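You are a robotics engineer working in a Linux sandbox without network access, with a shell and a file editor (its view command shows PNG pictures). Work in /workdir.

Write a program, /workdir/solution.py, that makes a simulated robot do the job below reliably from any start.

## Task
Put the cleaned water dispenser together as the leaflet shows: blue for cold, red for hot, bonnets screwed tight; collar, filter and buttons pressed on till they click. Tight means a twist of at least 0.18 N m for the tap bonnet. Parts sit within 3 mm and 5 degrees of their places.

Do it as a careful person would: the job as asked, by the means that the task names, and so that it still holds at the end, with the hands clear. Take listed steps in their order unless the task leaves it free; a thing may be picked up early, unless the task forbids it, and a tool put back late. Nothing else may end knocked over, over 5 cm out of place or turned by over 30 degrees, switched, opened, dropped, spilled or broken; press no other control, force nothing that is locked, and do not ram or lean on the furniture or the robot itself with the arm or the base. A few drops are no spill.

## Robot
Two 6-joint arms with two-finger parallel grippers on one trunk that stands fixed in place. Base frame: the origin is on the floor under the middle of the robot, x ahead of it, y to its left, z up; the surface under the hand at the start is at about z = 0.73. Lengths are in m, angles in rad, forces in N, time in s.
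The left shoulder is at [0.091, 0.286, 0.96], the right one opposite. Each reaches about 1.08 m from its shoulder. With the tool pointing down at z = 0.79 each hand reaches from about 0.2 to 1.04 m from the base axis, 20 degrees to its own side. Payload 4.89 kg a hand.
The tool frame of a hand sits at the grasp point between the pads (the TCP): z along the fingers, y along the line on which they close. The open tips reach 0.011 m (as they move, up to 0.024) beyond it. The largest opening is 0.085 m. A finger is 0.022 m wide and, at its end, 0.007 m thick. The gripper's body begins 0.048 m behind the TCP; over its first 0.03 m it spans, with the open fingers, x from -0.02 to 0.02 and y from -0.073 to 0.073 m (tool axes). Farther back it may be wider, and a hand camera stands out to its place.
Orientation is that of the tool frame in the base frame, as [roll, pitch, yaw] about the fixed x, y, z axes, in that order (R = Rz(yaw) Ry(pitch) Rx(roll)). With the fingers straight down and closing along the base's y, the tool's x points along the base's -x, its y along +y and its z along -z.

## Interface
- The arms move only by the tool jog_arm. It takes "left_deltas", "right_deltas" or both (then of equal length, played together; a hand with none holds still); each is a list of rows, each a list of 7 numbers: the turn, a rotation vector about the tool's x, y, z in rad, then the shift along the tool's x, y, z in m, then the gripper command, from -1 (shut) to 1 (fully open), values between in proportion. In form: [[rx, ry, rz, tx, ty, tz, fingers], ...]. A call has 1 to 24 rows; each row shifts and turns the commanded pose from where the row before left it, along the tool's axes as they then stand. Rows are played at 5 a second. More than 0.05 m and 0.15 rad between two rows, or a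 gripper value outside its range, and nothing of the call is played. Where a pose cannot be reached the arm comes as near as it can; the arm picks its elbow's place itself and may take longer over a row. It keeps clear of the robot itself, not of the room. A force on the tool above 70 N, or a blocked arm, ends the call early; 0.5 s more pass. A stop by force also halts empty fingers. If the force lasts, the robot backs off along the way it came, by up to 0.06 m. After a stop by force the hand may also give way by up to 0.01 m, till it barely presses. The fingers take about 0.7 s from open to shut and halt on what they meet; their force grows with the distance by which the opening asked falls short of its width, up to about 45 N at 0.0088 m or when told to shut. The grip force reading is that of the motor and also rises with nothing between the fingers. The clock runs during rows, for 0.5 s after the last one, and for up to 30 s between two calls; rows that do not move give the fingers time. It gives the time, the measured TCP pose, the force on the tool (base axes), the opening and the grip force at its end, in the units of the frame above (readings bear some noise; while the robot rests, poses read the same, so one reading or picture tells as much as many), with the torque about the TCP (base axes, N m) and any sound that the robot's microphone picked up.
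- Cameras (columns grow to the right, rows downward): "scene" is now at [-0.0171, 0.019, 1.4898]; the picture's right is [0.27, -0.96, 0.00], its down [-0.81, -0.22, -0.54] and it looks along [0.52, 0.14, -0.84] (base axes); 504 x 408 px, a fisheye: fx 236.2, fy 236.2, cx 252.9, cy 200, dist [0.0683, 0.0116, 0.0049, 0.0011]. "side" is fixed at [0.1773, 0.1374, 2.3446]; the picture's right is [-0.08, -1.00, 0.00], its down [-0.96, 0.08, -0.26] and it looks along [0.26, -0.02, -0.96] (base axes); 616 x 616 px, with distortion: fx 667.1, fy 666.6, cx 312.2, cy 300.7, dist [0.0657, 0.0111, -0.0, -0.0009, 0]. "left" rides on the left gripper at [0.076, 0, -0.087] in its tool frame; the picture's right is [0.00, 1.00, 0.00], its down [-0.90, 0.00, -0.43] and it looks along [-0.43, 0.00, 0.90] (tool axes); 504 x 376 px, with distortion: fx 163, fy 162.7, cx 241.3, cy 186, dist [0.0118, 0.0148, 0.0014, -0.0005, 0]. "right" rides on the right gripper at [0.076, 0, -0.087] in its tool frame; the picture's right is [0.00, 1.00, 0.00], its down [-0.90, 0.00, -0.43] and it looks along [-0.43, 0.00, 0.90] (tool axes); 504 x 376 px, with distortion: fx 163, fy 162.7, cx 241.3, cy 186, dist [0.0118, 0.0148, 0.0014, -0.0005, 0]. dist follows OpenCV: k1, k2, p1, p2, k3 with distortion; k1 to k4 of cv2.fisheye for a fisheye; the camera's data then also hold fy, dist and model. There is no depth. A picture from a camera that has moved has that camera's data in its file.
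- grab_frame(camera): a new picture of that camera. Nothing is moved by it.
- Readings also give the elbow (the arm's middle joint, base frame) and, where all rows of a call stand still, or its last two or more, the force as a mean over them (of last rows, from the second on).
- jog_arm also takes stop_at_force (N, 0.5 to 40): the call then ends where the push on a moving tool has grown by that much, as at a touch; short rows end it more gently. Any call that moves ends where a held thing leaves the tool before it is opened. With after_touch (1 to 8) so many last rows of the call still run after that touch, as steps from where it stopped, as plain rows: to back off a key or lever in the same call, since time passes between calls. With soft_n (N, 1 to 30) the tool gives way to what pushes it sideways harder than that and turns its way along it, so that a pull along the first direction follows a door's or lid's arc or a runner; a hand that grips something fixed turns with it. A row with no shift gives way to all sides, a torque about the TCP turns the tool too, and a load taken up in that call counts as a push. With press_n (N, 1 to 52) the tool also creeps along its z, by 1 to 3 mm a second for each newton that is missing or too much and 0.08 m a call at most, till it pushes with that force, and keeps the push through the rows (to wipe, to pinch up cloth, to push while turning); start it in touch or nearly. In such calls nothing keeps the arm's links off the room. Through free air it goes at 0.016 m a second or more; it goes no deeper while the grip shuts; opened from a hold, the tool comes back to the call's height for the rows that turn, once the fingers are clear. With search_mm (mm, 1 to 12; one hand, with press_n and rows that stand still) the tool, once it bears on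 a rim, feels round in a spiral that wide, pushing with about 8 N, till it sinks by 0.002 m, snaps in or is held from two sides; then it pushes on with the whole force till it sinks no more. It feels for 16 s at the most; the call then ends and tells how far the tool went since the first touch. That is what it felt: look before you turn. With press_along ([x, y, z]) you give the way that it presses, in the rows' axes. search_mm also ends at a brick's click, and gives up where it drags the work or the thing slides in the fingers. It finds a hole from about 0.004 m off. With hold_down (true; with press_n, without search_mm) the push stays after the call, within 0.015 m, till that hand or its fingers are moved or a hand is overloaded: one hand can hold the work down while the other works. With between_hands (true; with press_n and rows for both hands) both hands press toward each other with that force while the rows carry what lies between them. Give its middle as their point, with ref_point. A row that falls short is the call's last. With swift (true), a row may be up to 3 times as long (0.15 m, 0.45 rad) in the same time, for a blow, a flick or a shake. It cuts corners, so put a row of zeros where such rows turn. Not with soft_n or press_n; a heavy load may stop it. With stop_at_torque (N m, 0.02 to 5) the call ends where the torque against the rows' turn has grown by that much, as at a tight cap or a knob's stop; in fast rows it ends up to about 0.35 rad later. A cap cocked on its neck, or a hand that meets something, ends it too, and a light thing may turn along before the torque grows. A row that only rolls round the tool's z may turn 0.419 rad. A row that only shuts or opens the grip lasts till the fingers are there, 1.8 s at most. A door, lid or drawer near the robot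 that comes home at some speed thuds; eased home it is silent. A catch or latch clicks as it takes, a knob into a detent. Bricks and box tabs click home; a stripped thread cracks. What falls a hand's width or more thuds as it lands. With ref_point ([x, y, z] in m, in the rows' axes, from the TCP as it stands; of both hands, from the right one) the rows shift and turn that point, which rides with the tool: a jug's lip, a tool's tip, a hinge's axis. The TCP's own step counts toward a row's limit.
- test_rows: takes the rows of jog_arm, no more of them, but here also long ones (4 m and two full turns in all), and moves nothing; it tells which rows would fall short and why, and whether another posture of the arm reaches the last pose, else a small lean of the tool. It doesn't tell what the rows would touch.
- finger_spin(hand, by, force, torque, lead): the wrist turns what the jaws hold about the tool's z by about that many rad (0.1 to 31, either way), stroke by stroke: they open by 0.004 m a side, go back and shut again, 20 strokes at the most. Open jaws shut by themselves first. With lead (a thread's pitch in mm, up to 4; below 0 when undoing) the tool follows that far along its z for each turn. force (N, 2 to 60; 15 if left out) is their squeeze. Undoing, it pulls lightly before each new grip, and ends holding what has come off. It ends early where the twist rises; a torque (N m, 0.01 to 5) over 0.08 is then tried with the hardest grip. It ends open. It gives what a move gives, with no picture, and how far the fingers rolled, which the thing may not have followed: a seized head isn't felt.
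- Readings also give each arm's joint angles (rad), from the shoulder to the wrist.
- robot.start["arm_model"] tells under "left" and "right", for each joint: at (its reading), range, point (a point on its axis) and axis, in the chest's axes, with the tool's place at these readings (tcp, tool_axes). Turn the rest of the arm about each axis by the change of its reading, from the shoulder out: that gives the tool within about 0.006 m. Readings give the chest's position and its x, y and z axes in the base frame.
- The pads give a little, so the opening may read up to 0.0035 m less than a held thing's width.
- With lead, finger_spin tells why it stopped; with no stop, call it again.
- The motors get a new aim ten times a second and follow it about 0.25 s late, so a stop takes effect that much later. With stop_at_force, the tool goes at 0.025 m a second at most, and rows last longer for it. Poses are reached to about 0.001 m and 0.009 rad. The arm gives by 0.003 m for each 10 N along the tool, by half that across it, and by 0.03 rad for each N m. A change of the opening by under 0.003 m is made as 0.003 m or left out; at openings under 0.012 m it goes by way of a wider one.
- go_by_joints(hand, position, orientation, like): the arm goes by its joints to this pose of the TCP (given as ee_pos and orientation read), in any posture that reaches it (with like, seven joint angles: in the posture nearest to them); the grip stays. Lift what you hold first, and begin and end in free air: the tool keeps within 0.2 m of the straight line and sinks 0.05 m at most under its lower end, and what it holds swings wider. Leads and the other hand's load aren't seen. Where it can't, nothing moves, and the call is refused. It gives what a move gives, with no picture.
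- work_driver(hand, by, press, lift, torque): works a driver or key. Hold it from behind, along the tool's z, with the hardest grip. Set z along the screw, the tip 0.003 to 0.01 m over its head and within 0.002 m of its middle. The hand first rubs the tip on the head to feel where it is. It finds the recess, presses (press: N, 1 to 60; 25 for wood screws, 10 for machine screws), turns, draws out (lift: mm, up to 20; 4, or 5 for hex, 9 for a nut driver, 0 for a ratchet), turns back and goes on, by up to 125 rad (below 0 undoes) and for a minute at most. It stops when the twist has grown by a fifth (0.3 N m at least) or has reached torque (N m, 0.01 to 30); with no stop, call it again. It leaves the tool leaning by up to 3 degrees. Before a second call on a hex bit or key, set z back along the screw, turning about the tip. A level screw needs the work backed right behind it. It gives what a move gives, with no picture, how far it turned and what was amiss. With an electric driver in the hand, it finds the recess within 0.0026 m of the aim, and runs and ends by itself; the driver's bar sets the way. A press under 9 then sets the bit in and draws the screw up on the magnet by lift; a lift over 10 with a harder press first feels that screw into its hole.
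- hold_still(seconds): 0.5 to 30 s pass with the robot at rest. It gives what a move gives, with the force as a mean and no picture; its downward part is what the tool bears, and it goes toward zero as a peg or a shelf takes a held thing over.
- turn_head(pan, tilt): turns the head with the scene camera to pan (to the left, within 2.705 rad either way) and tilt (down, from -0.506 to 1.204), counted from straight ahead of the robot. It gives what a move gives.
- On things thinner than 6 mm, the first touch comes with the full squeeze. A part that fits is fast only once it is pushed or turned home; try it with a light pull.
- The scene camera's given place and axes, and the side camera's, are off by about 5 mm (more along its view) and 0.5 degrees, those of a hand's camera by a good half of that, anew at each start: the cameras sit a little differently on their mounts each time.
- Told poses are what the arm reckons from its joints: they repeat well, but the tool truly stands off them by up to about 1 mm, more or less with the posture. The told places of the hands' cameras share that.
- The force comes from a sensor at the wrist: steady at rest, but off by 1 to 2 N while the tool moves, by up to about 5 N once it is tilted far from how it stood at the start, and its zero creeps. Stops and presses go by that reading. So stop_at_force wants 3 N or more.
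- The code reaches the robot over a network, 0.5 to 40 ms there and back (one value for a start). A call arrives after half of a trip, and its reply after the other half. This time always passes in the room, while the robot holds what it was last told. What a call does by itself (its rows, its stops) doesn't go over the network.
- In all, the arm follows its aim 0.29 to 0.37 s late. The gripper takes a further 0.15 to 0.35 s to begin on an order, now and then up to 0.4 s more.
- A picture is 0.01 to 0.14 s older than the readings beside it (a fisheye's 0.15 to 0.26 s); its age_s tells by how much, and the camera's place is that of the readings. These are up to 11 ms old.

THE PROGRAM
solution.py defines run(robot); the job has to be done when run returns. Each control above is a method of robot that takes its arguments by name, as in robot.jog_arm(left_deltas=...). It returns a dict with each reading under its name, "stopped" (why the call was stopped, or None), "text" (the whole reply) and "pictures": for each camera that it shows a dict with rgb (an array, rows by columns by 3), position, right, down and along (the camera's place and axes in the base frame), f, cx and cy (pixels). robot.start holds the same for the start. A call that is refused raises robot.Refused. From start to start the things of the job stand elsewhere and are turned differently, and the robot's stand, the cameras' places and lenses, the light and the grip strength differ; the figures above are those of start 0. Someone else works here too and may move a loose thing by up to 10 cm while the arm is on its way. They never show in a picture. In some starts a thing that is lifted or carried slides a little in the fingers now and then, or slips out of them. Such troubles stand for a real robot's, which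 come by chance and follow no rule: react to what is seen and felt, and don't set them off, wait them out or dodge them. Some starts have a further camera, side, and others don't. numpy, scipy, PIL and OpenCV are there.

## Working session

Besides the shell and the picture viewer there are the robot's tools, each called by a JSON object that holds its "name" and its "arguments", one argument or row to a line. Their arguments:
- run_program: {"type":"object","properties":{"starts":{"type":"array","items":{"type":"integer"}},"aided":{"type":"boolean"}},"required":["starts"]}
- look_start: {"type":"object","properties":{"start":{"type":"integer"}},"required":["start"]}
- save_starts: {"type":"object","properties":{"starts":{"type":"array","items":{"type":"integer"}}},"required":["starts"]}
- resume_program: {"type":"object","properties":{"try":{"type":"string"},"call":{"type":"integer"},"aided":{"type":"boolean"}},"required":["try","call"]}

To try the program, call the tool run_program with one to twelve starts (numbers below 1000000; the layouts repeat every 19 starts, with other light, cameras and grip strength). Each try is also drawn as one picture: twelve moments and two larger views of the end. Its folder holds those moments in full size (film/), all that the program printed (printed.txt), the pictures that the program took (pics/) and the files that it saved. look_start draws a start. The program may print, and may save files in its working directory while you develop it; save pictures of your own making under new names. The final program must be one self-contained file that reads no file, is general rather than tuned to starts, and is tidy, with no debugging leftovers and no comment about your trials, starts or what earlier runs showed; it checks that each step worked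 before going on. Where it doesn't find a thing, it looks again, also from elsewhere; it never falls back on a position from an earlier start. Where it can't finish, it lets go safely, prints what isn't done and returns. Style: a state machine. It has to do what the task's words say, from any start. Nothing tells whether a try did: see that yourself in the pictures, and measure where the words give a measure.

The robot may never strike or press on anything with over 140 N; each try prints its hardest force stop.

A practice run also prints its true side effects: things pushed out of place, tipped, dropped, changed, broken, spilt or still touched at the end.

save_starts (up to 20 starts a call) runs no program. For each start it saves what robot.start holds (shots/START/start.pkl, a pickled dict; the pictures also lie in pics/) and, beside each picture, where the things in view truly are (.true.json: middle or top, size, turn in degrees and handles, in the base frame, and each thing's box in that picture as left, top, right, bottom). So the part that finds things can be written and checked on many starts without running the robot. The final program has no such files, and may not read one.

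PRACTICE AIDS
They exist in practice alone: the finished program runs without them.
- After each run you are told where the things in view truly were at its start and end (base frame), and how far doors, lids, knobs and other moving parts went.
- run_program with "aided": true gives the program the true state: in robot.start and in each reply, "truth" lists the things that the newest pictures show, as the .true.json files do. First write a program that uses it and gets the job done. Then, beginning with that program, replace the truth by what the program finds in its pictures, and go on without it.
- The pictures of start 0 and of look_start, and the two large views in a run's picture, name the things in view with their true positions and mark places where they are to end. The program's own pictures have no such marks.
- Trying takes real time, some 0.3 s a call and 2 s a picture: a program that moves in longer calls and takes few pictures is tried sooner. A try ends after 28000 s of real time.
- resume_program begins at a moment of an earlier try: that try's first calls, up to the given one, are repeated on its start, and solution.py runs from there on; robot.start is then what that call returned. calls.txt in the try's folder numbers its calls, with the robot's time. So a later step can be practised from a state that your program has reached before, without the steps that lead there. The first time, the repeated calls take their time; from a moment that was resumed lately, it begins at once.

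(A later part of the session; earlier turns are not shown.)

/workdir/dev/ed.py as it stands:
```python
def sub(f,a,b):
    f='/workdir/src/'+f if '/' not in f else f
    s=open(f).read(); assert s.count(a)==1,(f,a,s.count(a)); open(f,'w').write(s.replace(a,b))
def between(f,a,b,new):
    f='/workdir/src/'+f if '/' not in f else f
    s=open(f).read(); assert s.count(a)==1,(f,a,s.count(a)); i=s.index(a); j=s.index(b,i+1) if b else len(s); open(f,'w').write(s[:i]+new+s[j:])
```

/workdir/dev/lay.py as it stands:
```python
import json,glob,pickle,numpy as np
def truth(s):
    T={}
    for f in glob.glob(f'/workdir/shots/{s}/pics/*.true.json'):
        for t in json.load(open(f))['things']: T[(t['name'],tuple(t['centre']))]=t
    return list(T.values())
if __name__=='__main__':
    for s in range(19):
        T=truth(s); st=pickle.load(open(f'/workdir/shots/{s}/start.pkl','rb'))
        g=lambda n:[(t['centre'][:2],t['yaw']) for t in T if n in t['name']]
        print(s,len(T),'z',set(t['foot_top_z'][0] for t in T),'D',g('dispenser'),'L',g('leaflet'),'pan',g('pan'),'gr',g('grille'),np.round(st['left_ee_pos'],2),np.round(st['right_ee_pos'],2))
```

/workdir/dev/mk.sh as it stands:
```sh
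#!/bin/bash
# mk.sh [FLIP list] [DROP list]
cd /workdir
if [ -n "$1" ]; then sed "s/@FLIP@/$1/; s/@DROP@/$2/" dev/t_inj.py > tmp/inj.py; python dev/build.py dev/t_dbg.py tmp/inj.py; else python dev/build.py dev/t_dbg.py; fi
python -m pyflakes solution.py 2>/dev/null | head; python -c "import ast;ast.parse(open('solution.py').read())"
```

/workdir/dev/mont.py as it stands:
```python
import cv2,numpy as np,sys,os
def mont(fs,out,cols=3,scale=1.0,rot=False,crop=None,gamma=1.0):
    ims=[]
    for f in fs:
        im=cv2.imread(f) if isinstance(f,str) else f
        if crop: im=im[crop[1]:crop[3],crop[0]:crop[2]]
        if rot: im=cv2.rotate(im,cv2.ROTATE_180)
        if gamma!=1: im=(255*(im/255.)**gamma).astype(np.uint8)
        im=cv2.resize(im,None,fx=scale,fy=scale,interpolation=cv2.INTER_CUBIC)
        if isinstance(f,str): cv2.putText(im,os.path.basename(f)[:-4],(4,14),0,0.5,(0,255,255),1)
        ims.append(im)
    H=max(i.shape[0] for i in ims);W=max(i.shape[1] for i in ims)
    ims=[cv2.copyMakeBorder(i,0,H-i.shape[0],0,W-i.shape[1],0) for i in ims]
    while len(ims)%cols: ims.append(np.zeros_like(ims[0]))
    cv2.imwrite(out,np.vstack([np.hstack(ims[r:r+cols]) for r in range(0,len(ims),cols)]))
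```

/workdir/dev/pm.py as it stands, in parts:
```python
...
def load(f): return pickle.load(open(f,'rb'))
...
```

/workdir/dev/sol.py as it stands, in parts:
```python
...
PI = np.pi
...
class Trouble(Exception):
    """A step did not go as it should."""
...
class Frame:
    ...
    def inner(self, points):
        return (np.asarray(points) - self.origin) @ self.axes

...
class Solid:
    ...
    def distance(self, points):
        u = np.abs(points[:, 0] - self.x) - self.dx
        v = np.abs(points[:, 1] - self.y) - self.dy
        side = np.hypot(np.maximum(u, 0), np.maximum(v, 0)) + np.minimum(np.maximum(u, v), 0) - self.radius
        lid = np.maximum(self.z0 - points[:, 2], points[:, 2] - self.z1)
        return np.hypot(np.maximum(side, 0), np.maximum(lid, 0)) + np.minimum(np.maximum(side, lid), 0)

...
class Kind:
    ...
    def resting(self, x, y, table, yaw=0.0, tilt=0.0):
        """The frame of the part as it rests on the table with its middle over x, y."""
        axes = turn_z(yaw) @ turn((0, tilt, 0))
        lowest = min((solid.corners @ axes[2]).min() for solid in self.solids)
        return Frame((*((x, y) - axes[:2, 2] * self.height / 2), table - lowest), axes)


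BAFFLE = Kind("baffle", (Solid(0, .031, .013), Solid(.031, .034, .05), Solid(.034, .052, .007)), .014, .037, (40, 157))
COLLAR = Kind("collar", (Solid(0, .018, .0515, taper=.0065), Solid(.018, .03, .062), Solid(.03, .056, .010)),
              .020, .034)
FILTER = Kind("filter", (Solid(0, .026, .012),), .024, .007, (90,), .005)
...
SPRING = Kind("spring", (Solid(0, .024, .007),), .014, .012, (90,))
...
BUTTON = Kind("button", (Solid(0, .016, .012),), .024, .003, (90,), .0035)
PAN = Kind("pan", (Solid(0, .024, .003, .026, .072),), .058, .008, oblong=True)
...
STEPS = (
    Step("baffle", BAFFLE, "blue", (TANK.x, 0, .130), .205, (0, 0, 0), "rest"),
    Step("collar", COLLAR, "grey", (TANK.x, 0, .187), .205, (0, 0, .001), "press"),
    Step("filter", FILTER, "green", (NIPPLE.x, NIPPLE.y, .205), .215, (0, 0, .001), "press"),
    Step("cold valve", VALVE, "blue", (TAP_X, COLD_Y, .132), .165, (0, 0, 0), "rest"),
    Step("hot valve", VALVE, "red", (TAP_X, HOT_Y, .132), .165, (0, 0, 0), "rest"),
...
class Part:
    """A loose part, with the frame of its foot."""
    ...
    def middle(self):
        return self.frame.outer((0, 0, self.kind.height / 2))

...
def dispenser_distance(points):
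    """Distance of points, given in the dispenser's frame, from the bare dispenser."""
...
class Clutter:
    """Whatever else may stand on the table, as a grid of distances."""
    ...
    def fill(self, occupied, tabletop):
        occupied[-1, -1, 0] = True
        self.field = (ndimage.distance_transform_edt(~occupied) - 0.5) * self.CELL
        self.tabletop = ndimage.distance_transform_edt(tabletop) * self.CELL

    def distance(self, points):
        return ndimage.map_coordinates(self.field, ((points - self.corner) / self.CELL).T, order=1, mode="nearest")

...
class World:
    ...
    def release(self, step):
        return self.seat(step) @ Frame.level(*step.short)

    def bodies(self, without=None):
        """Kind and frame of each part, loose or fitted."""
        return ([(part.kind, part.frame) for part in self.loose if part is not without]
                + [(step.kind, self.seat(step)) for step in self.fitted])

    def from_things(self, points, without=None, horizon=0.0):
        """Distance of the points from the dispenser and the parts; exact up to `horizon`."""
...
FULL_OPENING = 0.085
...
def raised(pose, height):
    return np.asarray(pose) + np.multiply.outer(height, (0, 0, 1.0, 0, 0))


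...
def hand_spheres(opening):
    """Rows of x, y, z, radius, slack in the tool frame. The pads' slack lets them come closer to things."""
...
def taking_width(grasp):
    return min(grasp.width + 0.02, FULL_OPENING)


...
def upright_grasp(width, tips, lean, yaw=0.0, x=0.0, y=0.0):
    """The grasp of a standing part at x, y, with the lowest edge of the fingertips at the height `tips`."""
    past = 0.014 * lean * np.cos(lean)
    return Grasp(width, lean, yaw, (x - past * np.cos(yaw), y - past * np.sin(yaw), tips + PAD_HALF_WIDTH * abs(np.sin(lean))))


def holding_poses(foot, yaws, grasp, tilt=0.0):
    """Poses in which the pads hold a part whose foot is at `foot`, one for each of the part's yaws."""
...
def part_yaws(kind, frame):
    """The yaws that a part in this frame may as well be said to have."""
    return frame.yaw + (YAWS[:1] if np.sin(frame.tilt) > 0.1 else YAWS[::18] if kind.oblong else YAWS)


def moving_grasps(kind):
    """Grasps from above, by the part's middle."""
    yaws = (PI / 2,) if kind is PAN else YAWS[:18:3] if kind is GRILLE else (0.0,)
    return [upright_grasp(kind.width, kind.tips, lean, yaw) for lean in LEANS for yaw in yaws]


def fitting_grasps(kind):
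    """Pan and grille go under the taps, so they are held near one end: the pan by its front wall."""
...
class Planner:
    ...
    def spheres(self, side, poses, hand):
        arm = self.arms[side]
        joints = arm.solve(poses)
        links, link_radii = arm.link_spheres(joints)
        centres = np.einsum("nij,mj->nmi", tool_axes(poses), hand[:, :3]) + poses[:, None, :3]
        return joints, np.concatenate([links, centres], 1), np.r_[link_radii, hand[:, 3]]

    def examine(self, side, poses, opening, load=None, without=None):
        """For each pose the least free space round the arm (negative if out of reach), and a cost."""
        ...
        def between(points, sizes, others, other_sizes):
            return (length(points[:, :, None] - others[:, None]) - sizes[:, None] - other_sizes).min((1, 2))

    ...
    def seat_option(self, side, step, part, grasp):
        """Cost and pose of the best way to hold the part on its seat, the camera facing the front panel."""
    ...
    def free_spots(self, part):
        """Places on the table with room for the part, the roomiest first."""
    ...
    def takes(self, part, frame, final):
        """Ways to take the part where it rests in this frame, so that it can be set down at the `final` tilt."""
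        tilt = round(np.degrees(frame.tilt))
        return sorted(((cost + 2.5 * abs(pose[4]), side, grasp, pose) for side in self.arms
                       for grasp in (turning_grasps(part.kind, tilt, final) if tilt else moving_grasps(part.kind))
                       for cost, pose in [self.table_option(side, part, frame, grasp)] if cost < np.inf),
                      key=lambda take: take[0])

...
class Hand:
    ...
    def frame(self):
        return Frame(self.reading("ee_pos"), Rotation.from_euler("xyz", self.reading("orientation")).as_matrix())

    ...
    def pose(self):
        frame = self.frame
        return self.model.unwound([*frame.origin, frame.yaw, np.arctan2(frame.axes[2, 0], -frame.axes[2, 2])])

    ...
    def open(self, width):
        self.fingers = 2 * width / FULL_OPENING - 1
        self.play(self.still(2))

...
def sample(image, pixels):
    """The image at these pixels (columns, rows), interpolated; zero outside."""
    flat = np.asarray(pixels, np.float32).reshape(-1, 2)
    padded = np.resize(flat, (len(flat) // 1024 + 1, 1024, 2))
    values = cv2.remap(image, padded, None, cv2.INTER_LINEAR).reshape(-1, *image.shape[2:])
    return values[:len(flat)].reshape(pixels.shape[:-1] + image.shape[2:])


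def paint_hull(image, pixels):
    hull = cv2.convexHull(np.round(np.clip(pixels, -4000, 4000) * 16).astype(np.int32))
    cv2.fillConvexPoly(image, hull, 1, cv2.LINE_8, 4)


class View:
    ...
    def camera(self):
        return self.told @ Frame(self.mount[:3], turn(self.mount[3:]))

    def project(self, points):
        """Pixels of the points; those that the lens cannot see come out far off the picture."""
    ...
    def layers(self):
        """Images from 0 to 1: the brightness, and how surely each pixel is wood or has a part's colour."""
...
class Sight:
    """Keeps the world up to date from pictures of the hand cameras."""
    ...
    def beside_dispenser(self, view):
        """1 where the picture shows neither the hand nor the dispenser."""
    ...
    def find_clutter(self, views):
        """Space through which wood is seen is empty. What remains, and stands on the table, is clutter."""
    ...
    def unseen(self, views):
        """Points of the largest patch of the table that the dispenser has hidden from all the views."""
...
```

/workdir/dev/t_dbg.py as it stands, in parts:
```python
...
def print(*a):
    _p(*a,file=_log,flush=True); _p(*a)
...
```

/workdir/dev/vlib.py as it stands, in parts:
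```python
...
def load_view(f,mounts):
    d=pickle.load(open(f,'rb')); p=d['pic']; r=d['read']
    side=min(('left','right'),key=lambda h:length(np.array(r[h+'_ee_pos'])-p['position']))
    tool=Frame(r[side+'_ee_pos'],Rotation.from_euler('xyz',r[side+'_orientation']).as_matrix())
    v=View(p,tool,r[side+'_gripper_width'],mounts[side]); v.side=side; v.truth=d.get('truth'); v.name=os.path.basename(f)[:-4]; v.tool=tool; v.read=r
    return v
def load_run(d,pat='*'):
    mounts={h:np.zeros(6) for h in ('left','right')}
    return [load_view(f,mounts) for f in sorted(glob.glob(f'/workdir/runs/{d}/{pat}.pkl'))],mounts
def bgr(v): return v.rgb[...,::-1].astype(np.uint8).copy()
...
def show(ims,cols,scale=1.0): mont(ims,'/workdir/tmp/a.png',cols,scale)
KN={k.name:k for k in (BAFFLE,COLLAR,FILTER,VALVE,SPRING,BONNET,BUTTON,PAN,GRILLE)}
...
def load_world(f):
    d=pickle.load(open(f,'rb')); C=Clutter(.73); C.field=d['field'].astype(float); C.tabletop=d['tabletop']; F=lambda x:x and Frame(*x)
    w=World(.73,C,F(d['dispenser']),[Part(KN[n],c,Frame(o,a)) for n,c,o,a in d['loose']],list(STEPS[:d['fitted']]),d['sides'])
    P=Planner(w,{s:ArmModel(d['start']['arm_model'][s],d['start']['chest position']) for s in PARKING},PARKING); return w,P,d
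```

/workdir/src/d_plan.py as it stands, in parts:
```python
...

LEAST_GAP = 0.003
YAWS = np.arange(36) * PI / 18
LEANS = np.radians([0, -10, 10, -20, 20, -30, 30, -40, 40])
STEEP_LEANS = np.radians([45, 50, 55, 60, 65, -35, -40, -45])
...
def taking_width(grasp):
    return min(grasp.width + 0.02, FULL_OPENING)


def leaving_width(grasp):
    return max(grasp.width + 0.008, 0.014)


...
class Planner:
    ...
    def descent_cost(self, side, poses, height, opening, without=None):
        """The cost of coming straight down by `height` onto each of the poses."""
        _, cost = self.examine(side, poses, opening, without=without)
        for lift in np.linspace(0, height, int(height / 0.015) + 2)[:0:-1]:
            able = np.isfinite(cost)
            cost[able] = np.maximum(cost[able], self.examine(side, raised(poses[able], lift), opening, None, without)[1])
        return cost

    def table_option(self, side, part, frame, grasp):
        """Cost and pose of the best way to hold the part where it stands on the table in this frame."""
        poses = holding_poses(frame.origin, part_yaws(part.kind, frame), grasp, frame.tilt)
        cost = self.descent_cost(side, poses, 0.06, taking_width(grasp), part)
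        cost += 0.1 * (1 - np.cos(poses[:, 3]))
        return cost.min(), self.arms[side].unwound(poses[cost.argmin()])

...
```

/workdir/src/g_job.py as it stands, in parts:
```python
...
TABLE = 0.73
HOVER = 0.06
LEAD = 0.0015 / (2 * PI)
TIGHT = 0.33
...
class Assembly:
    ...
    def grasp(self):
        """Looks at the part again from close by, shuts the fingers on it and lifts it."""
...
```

View /workdir/tmp/a.png

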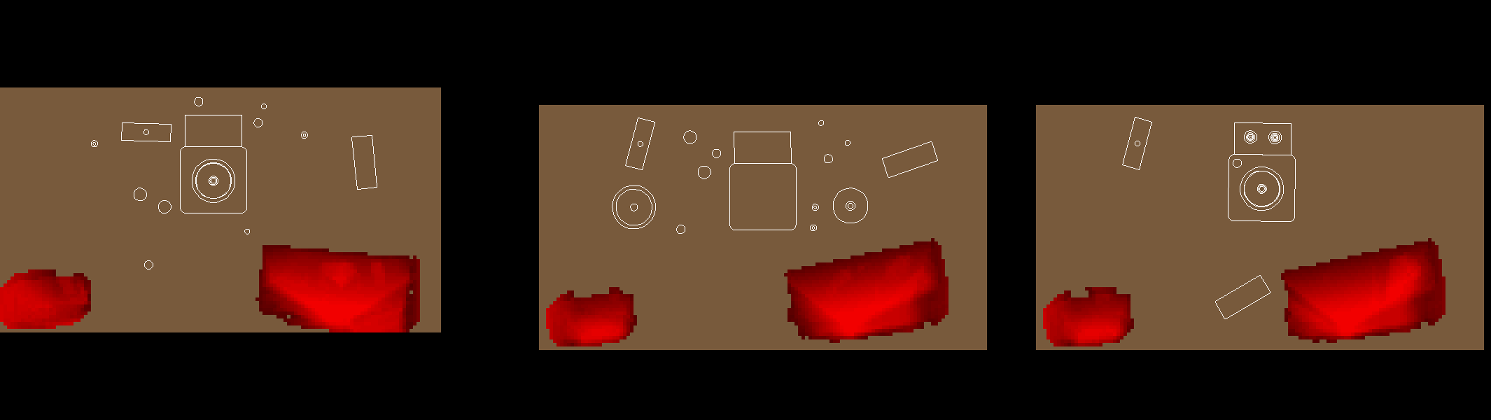

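```bash
cd /workdir/dev; cat > m18.py <<'E'
from vlib import *
def why(P,side,pose,opening,part):
    w=P.world; hand=hand_spheres(round(opening,3)); j,c,r=P.spheres(side,pose[None],hand); c=c[0]; nl=len(r)-len(hand); sl=np.r_[np.full(nl,-.005),hand[:,4]]
    out={'table':c[:,2]-w.table,'clutter':w.clutter.distance(c),'disp':dispenser_distance(w.dispenser.inner(c))}
    for k,f in w.bodies(part): out[k.name+str(len(out))]=np.min([s.distance(f.inner(c)) for s in k.solids],0)
    o=sorted(((d-r+sl).min(),n,(d-r+sl).argmin()) for n,d in out.items())[:2]
    return ' '.join(f"{n} {g*1e3:.1f} {'link%d'%i if i<nl else hand[i-nl,:4]*1e3}" for g,n,i in o)+f" ease {j['ease'][0]:.2f}"
if __name__=='__main__':
    w,P,d=load_world('../runs/022_start4/world_032_recover.pk')
    for kind in (FILTER,SPRING,BUTTON):
      part=max([p for p in w.loose if p.kind is kind],key=lambda p:p.middle[0]); print(kind.name,part.middle)
      for side in P.arms:
       for lean in (20,30,40,45,50,55,60,-30,-40,-45):
        g=upright_grasp(kind.width,kind.tips,np.radians(lean)); Y=np.arange(72)*PI/36; poses=holding_poses(part.frame.origin,Y,g)
        F=np.array([P.examine(side,raised(poses,h),taking_width(g),None,part)[0] for h in (0,.015,.03,.045,.06)]); i=F.min(0).argmax(); k=F[:,i].argmin()
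        if F[k,i]>-.02: print(' ',side,lean,'yaw',i*5,F[:,i]*1e3,(F.min(0)>.003).sum(),why(P,side,raised(poses[i],k*.015),taking_width(g),part))
    w,P,d=load_world('../runs/022_start3/world_131_search.pk'); part=[p for p in w.loose if p.kind is PAN][0]; st=STEPS[11]
    print(w.dispenser.origin,w.dispenser.yaw,len(P.takes(part,part.frame,0)),len(P.free_spots(part)),[(s,round(np.degrees(g.lean))) for s in P.arms for g in fitting_grasps(PAN) if P.seat_option(s,st,part,g)[0]<1e3])
    for g in moving_grasps(PAN)[:3]:
        for p in holding_poses(part.frame.origin,part_yaws(PAN,part.frame),g): print(why(P,'left',p,taking_width(g),part),P.examine('left',p,taking_width(g),None,part)[0])
E
python m18.py
```

```text
filter [1.01 0.14 0.74]
  left 30 yaw 120 [-4.99 -2.73 -8.23 -8.23 -8.23] 0 disp -8.2 [  7.5   61.14 -74.63   6.  ] clutter 6.4 link12 ease 0.26
  left 40 yaw 120 [-1.75  3.61  0.24 -2.66 -2.66] 0 disp -2.7 [  7.5   56.59 -59.37   6.  ] clutter 21.9 link12 ease 0.44
  left 45 yaw 120 [-5.83  3.16  5.07  0.23 -0.5 ] 0 clutter -5.8 link12 table 11.4 [-11.   -22.5   22.14   0.  ] ease 0.48
  left 50 yaw 125 [-5.01  4.7   2.68  0.04 -3.97] 0 clutter -5.0 link12 table 11.3 [-11.   -22.5   22.14   0.  ] ease 0.47
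  left 55 yaw 130 [-10.03   0.23   1.44  -2.39  -6.69] 0 clutter -10.0 link12 table 11.2 [-11.   -22.5   22.14   0.  ] ease 0.39
  left 60 yaw 145 [-12.71  -7.46  -7.46  -8.43 -10.41] 0 bonnet7 -12.7 link29 disp -7.5 [   0.    0. -160.   46.] ease 0.06
  left -30 yaw 300 [-4.99 -2.73 -8.23 -8.23 -8.23] 0 disp -8.2 [ -7.5  -61.14 -74.63   6.  ] clutter 6.4 link12 ease 0.26
  left -40 yaw 300 [-1.75  3.61  0.24 -2.66 -2.66] 0 disp -2.7 [ -7.5  -56.59 -59.37   6.  ] clutter 21.9 link12 ease 0.44
  left -45 yaw 300 [-5.83  3.16  5.07  0.23 -0.5 ] 0 clutter -5.8 link12 table 11.4 [ 11.   -22.5   22.14   0.  ] ease 0.48
spring [ 1.   -0.05  0.74]
  right 30 yaw 210 [-15.89 -10.16  -4.68   0.64   5.62] 0 clutter -15.9 link6 table 16.0 [-11.   -17.5   23.38   0.  ] ease 0.13
  right 40 yaw 210 [-11.73  -6.1    0.96   8.85  17.21] 0 clutter -11.7 link16 button9 14.8 [ -7.   -24.     5.38   5.5 ] ease 0.11
  right 45 yaw 210 [-17.96 -12.78  -5.69   2.56  11.51] 0 clutter -18.0 link16 button9 13.9 [ -7.   -24.     5.38   5.5 ] ease 0.10
  right -30 yaw 30 [-15.89 -10.16  -4.68   0.64   5.62] 0 clutter -15.9 link6 table 16.0 [ 11.   -17.5   23.38   0.  ] ease 0.37
  right -40 yaw 30 [-11.73  -6.1    0.96   8.85  17.21] 0 clutter -11.7 link16 button9 14.8 [ 7.   24.    5.38  5.5 ] ease 0.55
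  right -45 yaw 30 [-17.96 -12.78  -5.69   2.56  11.51] 0 clutter -18.0 link16 button9 13.9 [ 7.   24.    5.38  5.5 ] ease 0.43
button [ 0.95 -0.03  0.74]
  right 20 yaw 225 [-2.72  2.32  7.03 11.74 11.89] 0 clutter -2.7 link6 table 7.9 [-11.   -22.5   22.14   0.  ] ease 0.36
  right 30 yaw 225 [ 4.63 12.89 13.59 13.59 13.59] 3 clutter 4.6 link16 table 7.7 [-11.   -22.5   22.14   0.  ] ease 0.38
  right 40 yaw 220 [-4.52  3.77  9.49 13.35 13.35] 0 clutter -4.5 link16 table 7.5 [-11.   -22.5   22.14   0.  ] ease 0.26
  right 45 yaw 220 [-13.08  -7.42  -2.01   4.77  12.68] 0 clutter -13.1 link16 table 7.4 [-11.   -22.5   22.14   0.  ] ease 0.24
  right -30 yaw 45 [ 4.63 12.89 13.59 13.59 13.59] 3 clutter 4.6 link16 table 7.7 [ 11.   -22.5   22.14   0.  ] ease 0.59
  right -40 yaw 40 [-4.52  3.77  9.49 13.35 13.35] 0 clutter -4.5 link16 table 7.5 [ 11.   -22.5   22.14   0.  ] ease 0.50
  right -45 yaw 40 [-13.08  -7.42  -2.01   4.77  12.68] 0 clutter -13.1 link16 table 7.4 [ 11.   -22.5   22.14   0.  ] ease 0.36
[ 0.76 -0.06  0.73] -0.016532507137857408 11 77 []
table 16.7 [-11.   -39.5   13.88   0.  ] clutter 61.8 [-43.  -5. -98.  20.] ease 0.65 [0.02]
table 16.7 [-11.   -39.5   13.88   0.  ] clutter 27.1 [  82.    6. -100.   24.] ease 0.31 [0.02]
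table 16.6 [ 11.   -39.5   13.88   0.  ] clutter 80.4 [-43.  -5. -98.  20.] ease 0.52 [0.02]
clutter 12.5 [  82.    6. -100.   24.] table 16.6 [ 11.   -39.5   13.88   0.  ] ease 0.27 [0.01]
table 16.6 [-11.   -39.5   13.88   0.  ] clutter 45.4 [-43.  -5. -98.  20.] ease 0.68 [0.02]
table 16.6 [-11.   -39.5   13.88   0.  ] clutter 47.4 [  82.    6. -100.   24.] ease 0.34 [0.02]
```

```bash
cd /workdir/dev; cat > m19.py <<'E'
from vlib import *
names={}
for s in range(19):
    for t in truth(s):
        if t['name'].split()[-1] not in KN and 'dispenser' not in t['name']: names.setdefault((t['name'],tuple(t['size'])),[]).append((s,*np.round(t['centre'][:2],2).tolist()))
for k,v in names.items(): print(k,v)
def slices(w):
    occ=w.clutter.field<0; out=[]
    for half in (slice(0,95),slice(95,190)):
        o=occ[15:65,half]
        for ax in (0,1):
            im=np.clip(o.sum(ax)*25,0,255).T[::-1].astype(np.uint8); im=np.pad(im,((0,0),(0,95-im.shape[1]))); out.append(cv2.cvtColor(cv2.resize(im,None,fx=4,fy=4,interpolation=0),cv2.COLOR_GRAY2BGR)+np.uint8([30,0,0])*(cv2.resize(im,None,fx=4,fy=4,interpolation=0)[...,None]==0))
    return out
if __name__=='__main__':
    ims=[]
    for f in ('022_start4/world_018_search','022_start3/world_018_search','022_start3/world_131_search','022_start0/world_018_search'):
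        w,P,d=load_world(f'../runs/{f}.pk'); ims+=[i.astype(np.uint8) for i in slices(w)]
    for r in ('022_start4','022_start3'):
        V,m=load_run(r,'*survey*'); ims+=[cv2.resize(bgr(V[k]),(380,284))[50:218] for k in (0,1,6,11)]
    show(ims,4)
E
python m19.py
```

```text
('leaflet', (0.42, 0.193, 0.265)) [(0, 0.9, 0.47), (1, 0.84, 0.39), (2, 0.8, 0.27), (3, 0.47, -0.34), (4, 0.48, -0.24), (5, 0.41, -0.43), (6, 0.88, 0.18), (7, 0.91, 0.31), (8, 0.85, 0.49), (9, 0.83, 0.48), (10, 0.84, 0.34), (13, 0.49, -0.24), (17, 0.9, 0.34)]
('pack of surface wipes', (0.215, 0.112, 0.053)) [(3, 0.4, 0.43), (10, 0.9, -0.53), (13, 0.4, 0.53)]
```

View /workdir/tmp/a.png

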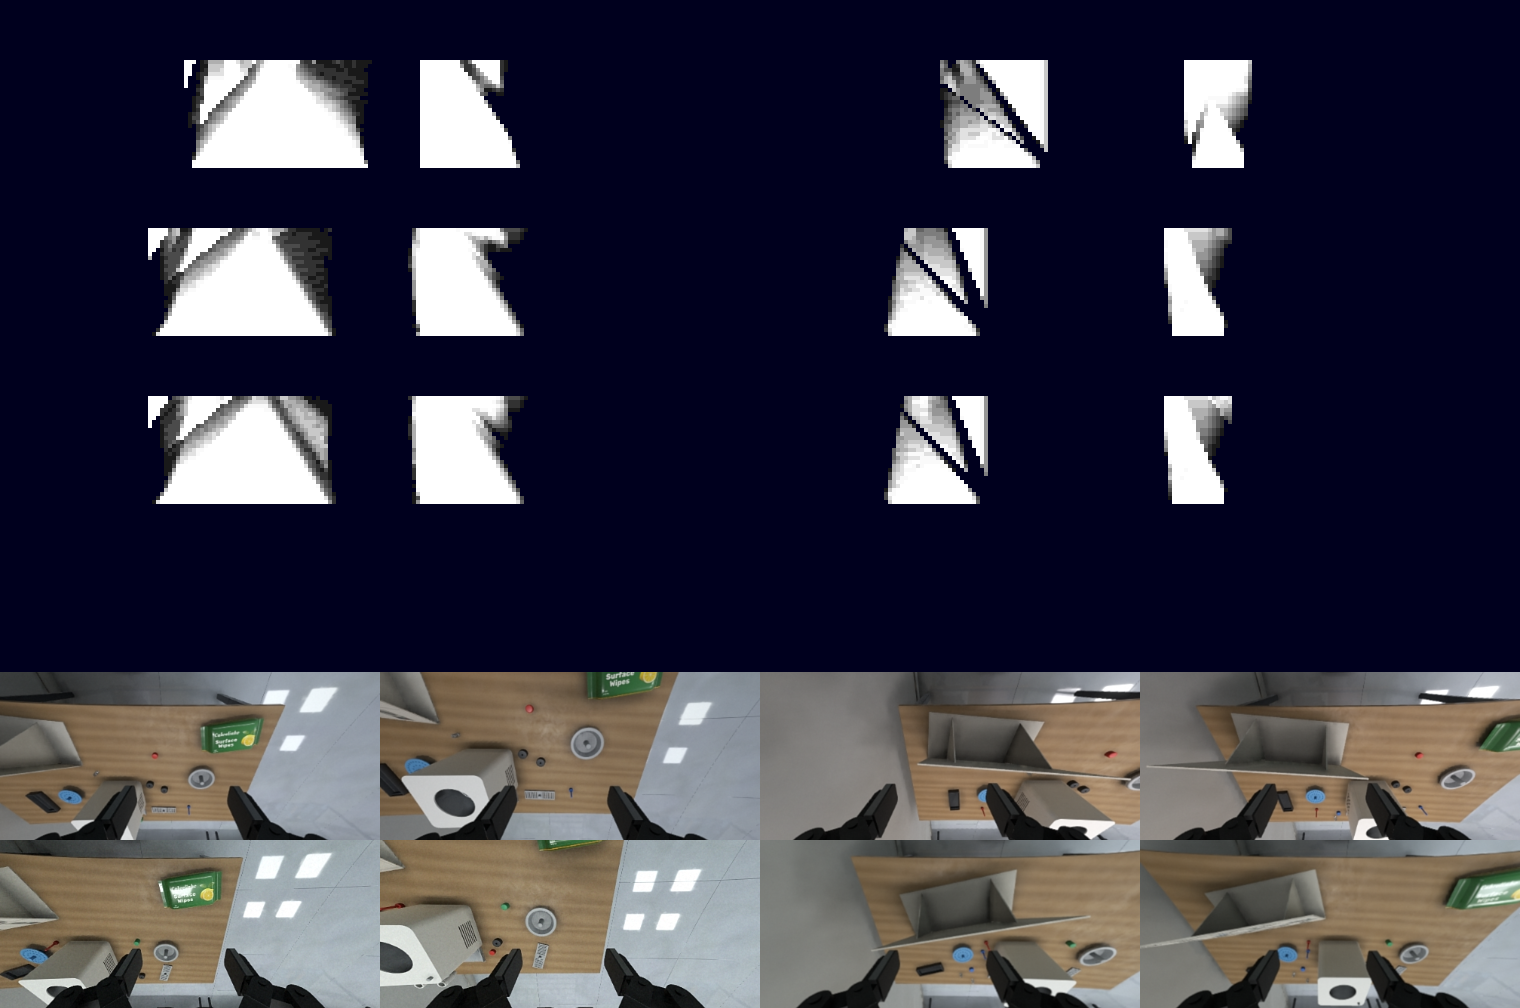

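```bash
cd /workdir/dev; cat > m20.py <<'E'
from m19 import *
import sol
def views_of(r,lo,hi):
    fs=[f for f in sorted(glob.glob(f'../runs/{r}/*.pkl')) if lo<=int(os.path.basename(f)[:3])<=hi]
    m=pickle.load(open(sorted(glob.glob(f'../runs/{r}/*inspect*.pkl'))[0],'rb'))['mounts']
    return [load_view(f,m) for f in fs],m
def heights(w):
    occ=w.clutter.field<0; h=np.where(occ.any(2),42-occ[...,::-1].argmax(2),0)[15:100,20:170]
    im=cv2.applyColorMap((h*9).astype(np.uint8),cv2.COLORMAP_JET); im[h==0]=0
    return cv2.resize(im[::-1,::-1],None,fx=5,fy=5,interpolation=0)
if __name__=='__main__':
  ims=[]
  for r,n in (('022_start4','018'),('022_start3','018'),('022_start0','018')):
    w,P,d=load_world(f'../runs/{r}/world_{n}_search.pk'); V,m=views_of(r,1,18); S=Sight(w); S.mounts=m; ims.append(heights(w))
    t=time.time(); S.find_clutter(V); print(time.time()-t); ims.append(heights(w))
  show(ims,2)
E
python - <<'E'
from ed import *
between('f2_sight.py','    def find_clutter(','    def unseen(','''    def find_clutter(self, views):
        """Space through which wood is seen is empty. What remains, and stands on the table, is clutter."""
        world, clutter = self.world, self.world.clutter
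        taken = clutter.low.copy()
        for view in views:
            wood = cv2.erode(view.layers["wood"] * view.clear, np.ones((3, 3)))
            taken[taken] = sample(wood, view.project(clutter.cells[taken])) < 0.7
        labels, _ = ndimage.label(ndimage.binary_opening(~taken[..., 0], iterations=2))
        if not labels.any():
            raise Trouble("the table is not in sight")
        bare = labels == np.bincount(labels[labels > 0]).argmax()
        tabletop = np.zeros(labels.shape, np.uint8)
        paint_hull(tabletop, cv2.boxPoints(cv2.minAreaRect(np.argwhere(bare)[:, ::-1].astype(np.float32))))
        taken[taken] = world.from_things(clutter.cells[taken], horizon=0.02) > 0.012
        feet = taken[..., 0] & ndimage.binary_erosion(tabletop, iterations=2)
        feet[feet] = world.from_things(clutter.cells[..., 2, :][feet], horizon=0.02) > 0.012
        labels, count = ndimage.label(ndimage.binary_opening(feet, np.ones((2, 2))))
        stands = np.zeros(labels.shape, np.uint8)
        for label in range(1, count + 1):
            paint_hull(stands, np.argwhere(labels == label)[:, ::-1])
        taken &= ndimage.binary_dilation(stands, iterations=2)[..., None]
        floating = taken & ~np.logical_and.accumulate(taken, axis=2)
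        taken[floating] = self.hides_wood(views, clutter.cells[floating], ndimage.binary_erosion(bare, iterations=2))
        clutter.fill(taken, tabletop)
        across = clutter.cells[..., 0, 1][tabletop > 0]
        world.sides = (min(across.min(), -0.6), max(across.max(), 0.6))

    def hides_wood(self, views, points, bare):
        """Whether each of the points lies, in some view, in front of the bare table."""
        world, found = self.world, np.zeros(len(points), bool)
        for view in views:
            eye = view.camera.origin
            ground = eye + (points - eye) * (eye[2] - world.table) / np.maximum(eye[2] - points[:, 2:], 1e-3)
            cells = (ground - world.clutter.corner)[:, 1::-1] / Clutter.CELL
            found |= sample(bare.astype(np.float32), cells) * sample(self.beside_dispenser(view), view.project(points)) > 0.99
        return found

''')
E
./mk.sh; python m20.py
```

```text
('leaflet', (0.42, 0.193, 0.265)) [(0, 0.9, 0.47), (1, 0.84, 0.39), (2, 0.8, 0.27), (3, 0.47, -0.34), (4, 0.48, -0.24), (5, 0.41, -0.43), (6, 0.88, 0.18), (7, 0.91, 0.31), (8, 0.85, 0.49), (9, 0.83, 0.48), (10, 0.84, 0.34), (13, 0.49, -0.24), (17, 0.9, 0.34)]
('pack of surface wipes', (0.215, 0.112, 0.053)) [(3, 0.4, 0.43), (10, 0.9, -0.53), (13, 0.4, 0.53)]
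1.8971202373504639
1.630070447921753
1.615870714187622
```

View /workdir/tmp/a.png

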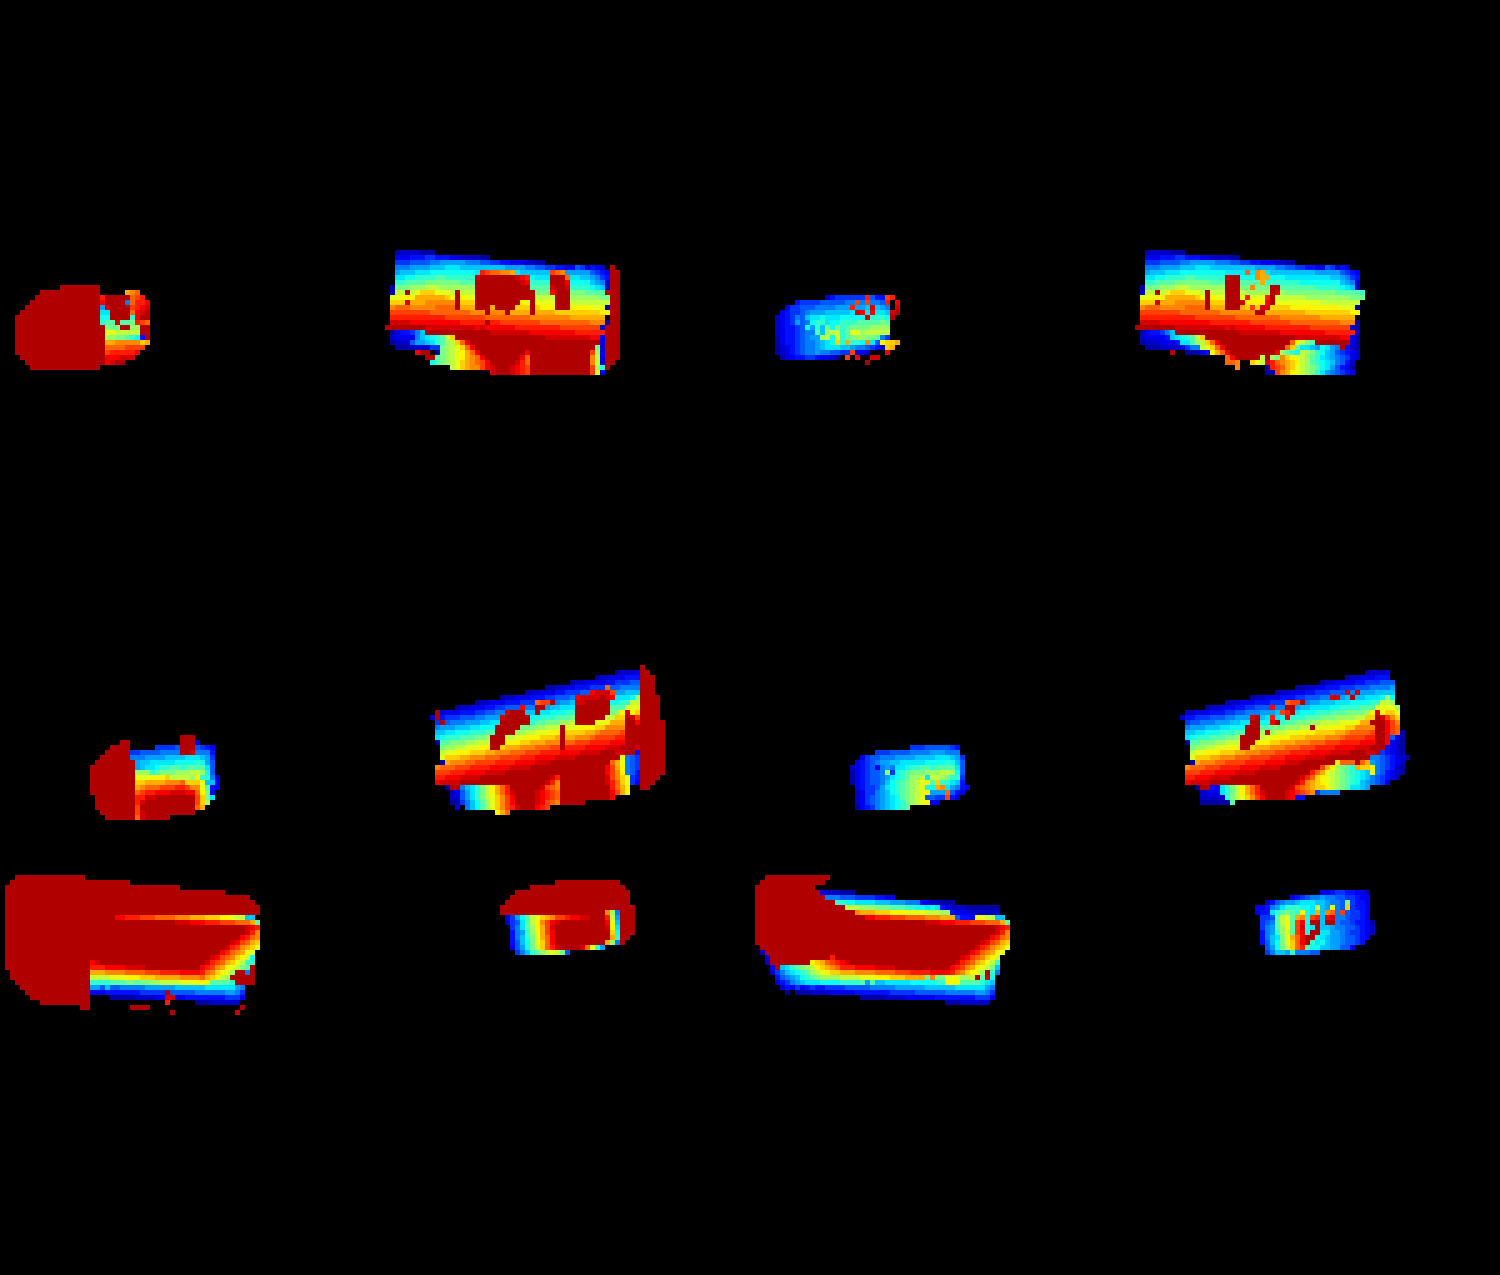

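```bash
cd /workdir/dev; python - <<'E'
from ed import *
f='f2_sight.py'
sub(f,'''        floating = taken & ~np.logical_and.accumulate(taken, axis=2)
        taken[floating] = self.hides_wood(views, clutter.cells[floating], ndimage.binary_erosion(bare, iterations=2))
        clutter.fill(taken, tabletop)
''','''        solid = np.logical_and.accumulate(taken, axis=2)
        floating = taken & ~solid
        solid[floating] = self.hides_wood(views, clutter.cells[floating], ndimage.binary_erosion(bare, iterations=2)) >= 2
        clutter.fill(ndimage.binary_dilation(solid, np.ones((3, 3, 3)), iterations=3, mask=taken), tabletop)
''')
sub(f,'''Whether each of the points lies, in some view, in front of the bare table."""
        world, found = self.world, np.zeros(len(points), bool)''','''For each of the points, in how many of the views it lies in front of the bare table."""
        world, count = self.world, np.zeros(len(points), int)''')
sub(f,"found |= sample(bare","count += sample(bare")
sub(f,"> 0.99\n        return found","> 0.99\n        return count")
f='d_plan.py'
sub(f,"min(grasp.width + 0.02, FULL_OPENING)","grasp.width + 0.014")
sub(f,"LEANS = np.radians([0, -10, 10, -20, 20, -30, 30, -40, 40])","LEANS = np.radians([0, -10, 10, -20, 20, -30, 30, -40, 40, -45, 45])")
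sub(f,"self.descent_cost(side, poses, 0.06, taking_width(grasp), part)","self.descent_cost(side, poses, HOVER, taking_width(grasp), part)")
sub(f,"LEAST_GAP = 0.003\n","LEAST_GAP = 0.003\nHOVER = 0.04\n")
sub('g_job.py',"HOVER = 0.06\n","")
E
./mk.sh; cat > m21.py <<'E'
from m20 import *
from m18 import why
w,P,d=load_world('../runs/022_start4/world_032_recover.pk'); V,m=views_of('022_start4',1,18); S=Sight(w); S.mounts=m; w.loose+=[Part(k,'x',k.resting(*xy,.73)) for k,xy in ((BAFFLE,(.774,-.162)),(COLLAR,(.663,.491)))]; S.find_clutter(V); w.loose=w.loose[:-2]; ims=[heights(w)]
for kind in (FILTER,SPRING,BUTTON):
      part=max([p for p in w.loose if p.kind is kind],key=lambda p:p.middle[0]); print(kind.name,part.middle)
      for side in P.arms:
       for lean in (20,25,30,35,40,45,50):
        g=upright_grasp(kind.width,kind.tips,np.radians(lean)); Y=np.arange(72)*PI/36; poses=holding_poses(part.frame.origin,Y,g)
        F=np.array([P.examine(side,raised(poses,h),taking_width(g),None,part)[0] for h in (0,.013,.027,.04)]); i=F.min(0).argmax(); k=F[:,i].argmin()
        if F[k,i]>-.02: print(' ',side,lean,'yaw',i*5,F[:,i]*1e3,(F.min(0)>.003).sum(),why(P,side,raised(poses[i],k*.0133),taking_width(g),part))
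for n,lo,hi in (('018',1,18),('131',120,131),('141',132,141),('152',142,152)):
    w,P,d=load_world(f'../runs/022_start3/world_{n}_search.pk'); V,m=views_of('022_start3',lo,hi); S=Sight(w); S.mounts=m; S.find_clutter(V); ims.append(heights(w))
    w.fitted=list(STEPS[:11]); w.loose=[p for p in w.loose if p.kind.oblong]; part=[p for p in w.loose if p.kind is PAN][0]; st=STEPS[11]
    print([(s,round(np.degrees(g.lean)),round(c,1)) for s in P.arms for g in fitting_grasps(PAN) for c,_ in [P.seat_option(s,st,part,g)] if c<1e3])
for s in P.arms:
    for g in fitting_grasps(PAN):
        if abs(g.tip[1])>.04 and g.yaw>0:
            ps=holding_poses(w.release(st).origin,part_yaws(PAN,w.release(st)),g); f=P.examine(s,ps,leaving_width(g),None,part)[0]; i=f.argmax(); print(s,round(np.degrees(g.lean)),round(f[i]*1e3,1),why(P,s,ps[i],leaving_width(g),part))
show(ims,2,.7)
E
python m21.py | tail -n +3
```

```text
filter [1.01 0.14 0.74]
  left 20 yaw 130 [-19.48  -8.76  -7.49  -8.38] 0 disp -19.5 link29 table 11.1 [-11.   -19.5   22.94   0.  ] ease 0.03
  left 25 yaw 120 [-5.13 -1.44 -6.94 -6.94] 0 disp -6.9 [  7.5   60.62 -73.     6.  ] table 37.7 [-11.   -19.5   22.94   0.  ] ease 0.10
  left 30 yaw 110 [8.79 7.98 2.55 2.48] 0 disp 2.5 [  7.5   57.93 -65.51   6.  ] table 51.0 [-11.   -19.5   22.94   0.  ] ease 0.01
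  left 35 yaw 110 [10.99 11.78  7.67  5.81] 1 disp 5.8 [  7.5   55.24 -58.02   6.  ] table 50.9 [-11.   -19.5   22.94   0.  ] ease 0.17
  left 40 yaw 105 [10.93 22.35 19.19 15.2 ] 3 table 10.9 [-11.   -19.5   22.94   0.  ] disp 17.3 [-11.    26.    22.94   0.  ] ease 0.11
  left 45 yaw 105 [10.86 23.86 22.88 19.93] 3 table 10.9 [-11.   -19.5   22.94   0.  ] disp 17.5 [-11.    26.    22.94   0.  ] ease 0.18
  left 50 yaw 100 [10.78 23.78 31.77 27.71] 5 table 10.8 [-11.   -19.5   22.94   0.  ] disp 15.9 [-13.5   26.5  -21.56   6.  ] ease 0.02
spring [ 1.   -0.05  0.74]
  right 30 yaw 205 [-12.72  -7.94  -2.99   1.57] 0 clutter -12.7 link6 table 15.5 [-11.  -14.5  23.9   0. ] ease 0.05
  right 35 yaw 205 [-6.72 -1.37  4.24  9.37] 0 clutter -6.7 link6 table 15.5 [-11.  -14.5  23.9   0. ] ease 0.04
  right 40 yaw 205 [-4.94  0.91  7.02 12.54] 0 clutter -4.9 link6 table 15.5 [-11.  -14.5  23.9   0. ] ease 0.03
  right 45 yaw 205 [-6.82 -0.38  6.14 12.05] 0 clutter -6.8 link15 table 15.4 [-11.  -14.5  23.9   0. ] ease 0.02
  right 50 yaw 205 [-11.82  -5.6    1.64   6.87] 0 clutter -11.8 link15 button9 13.9 [ -7.   -25.62  -2.35   5.5 ] ease 0.01
button [ 0.95 -0.03  0.74]
  right 20 yaw 210 [5.6  5.83 5.83 5.83] 3 clutter 5.6 link15 disp 5.8 [ -7.5  -60.62 -73.     6.  ] ease 0.11
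  right 25 yaw 220 [ 7.1  10.06 10.06 10.06] 4 table 7.1 [-11.   -19.5   22.94   0.  ] disp 10.1 [  7.5  -60.62 -73.     6.  ] ease 0.29
  right 30 yaw 220 [7.05 9.81 9.81 9.81] 5 table 7.1 [-11.   -19.5   22.94   0.  ] disp 9.8 [  7.5  -60.62 -73.     6.  ] ease 0.29
  right 35 yaw 220 [ 6.99 10.99 10.99 10.99] 6 table 7.0 [-11.   -19.5   22.94   0.  ] disp 11.0 [  7.5  -60.62 -73.     6.  ] ease 0.27
  right 40 yaw 220 [ 6.93 13.35 13.35 13.35] 5 table 6.9 [-11.   -19.5   22.94   0.  ] clutter 10.2 link16 ease 0.26
  right 45 yaw 225 [ 6.86 14.56 21.69 22.26] 3 table 6.9 [-11.   -19.5   22.94   0.  ] clutter 7.7 link6 ease 0.33
  right 50 yaw 220 [ 3.23  6.77 12.03 17.8 ] 1 clutter 3.2 link16 table 6.8 [-11.   -19.5   22.94   0.  ] ease 0.21
[('left', 50, np.float64(1.1)), ('left', 50, np.float64(0.5)), ('left', 55, np.float64(0.5)), ('left', 55, np.float64(0.4)), ('left', 60, np.float64(0.7)), ('left', 60, np.float64(0.7)), ('left', 65, np.float64(1.2)), ('left', 65, np.float64(1.3)), ('left', -35, np.float64(1.8)), ('left', -35, np.float64(0.7)), ('left', -40, np.float64(0.8)), ('left', -40, np.float64(0.3)), ('left', -45, np.float64(0.4)), ('left', -45, np.float64(0.2)), ('right', -35, np.float64(3.2)), ('right', -35, np.float64(2.3))]
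[('left', 50, np.float64(2.3)), ('left', 50, np.float64(1.3)), ('left', 55, np.float64(1.3)), ('left', 55, np.float64(1.0)), ('left', 60, np.float64(1.2)), ('left', 60, np.float64(0.9)), ('left', 65, np.float64(1.4)), ('left', 65, np.float64(1.3))]
[('left', 50, np.float64(2.3)), ('left', 50, np.float64(1.3)), ('left', 55, np.float64(1.3)), ('left', 55, np.float64(0.9)), ('left', 60, np.float64(1.1)), ('left', 60, np.float64(0.9)), ('left', 65, np.float64(1.3)), ('left', 65, np.float64(1.3)), ('left', -45, np.float64(1.6))]
[('left', 50, np.float64(2.3)), ('left', 50, np.float64(1.3)), ('left', 55, np.float64(1.3)), ('left', 55, np.float64(0.9)), ('left', 60, np.float64(1.1)), ('left', 60, np.float64(0.9)), ('left', 65, np.float64(1.3)), ('left', 65, np.float64(1.3)), ('left', -45, np.float64(1.6))]
```

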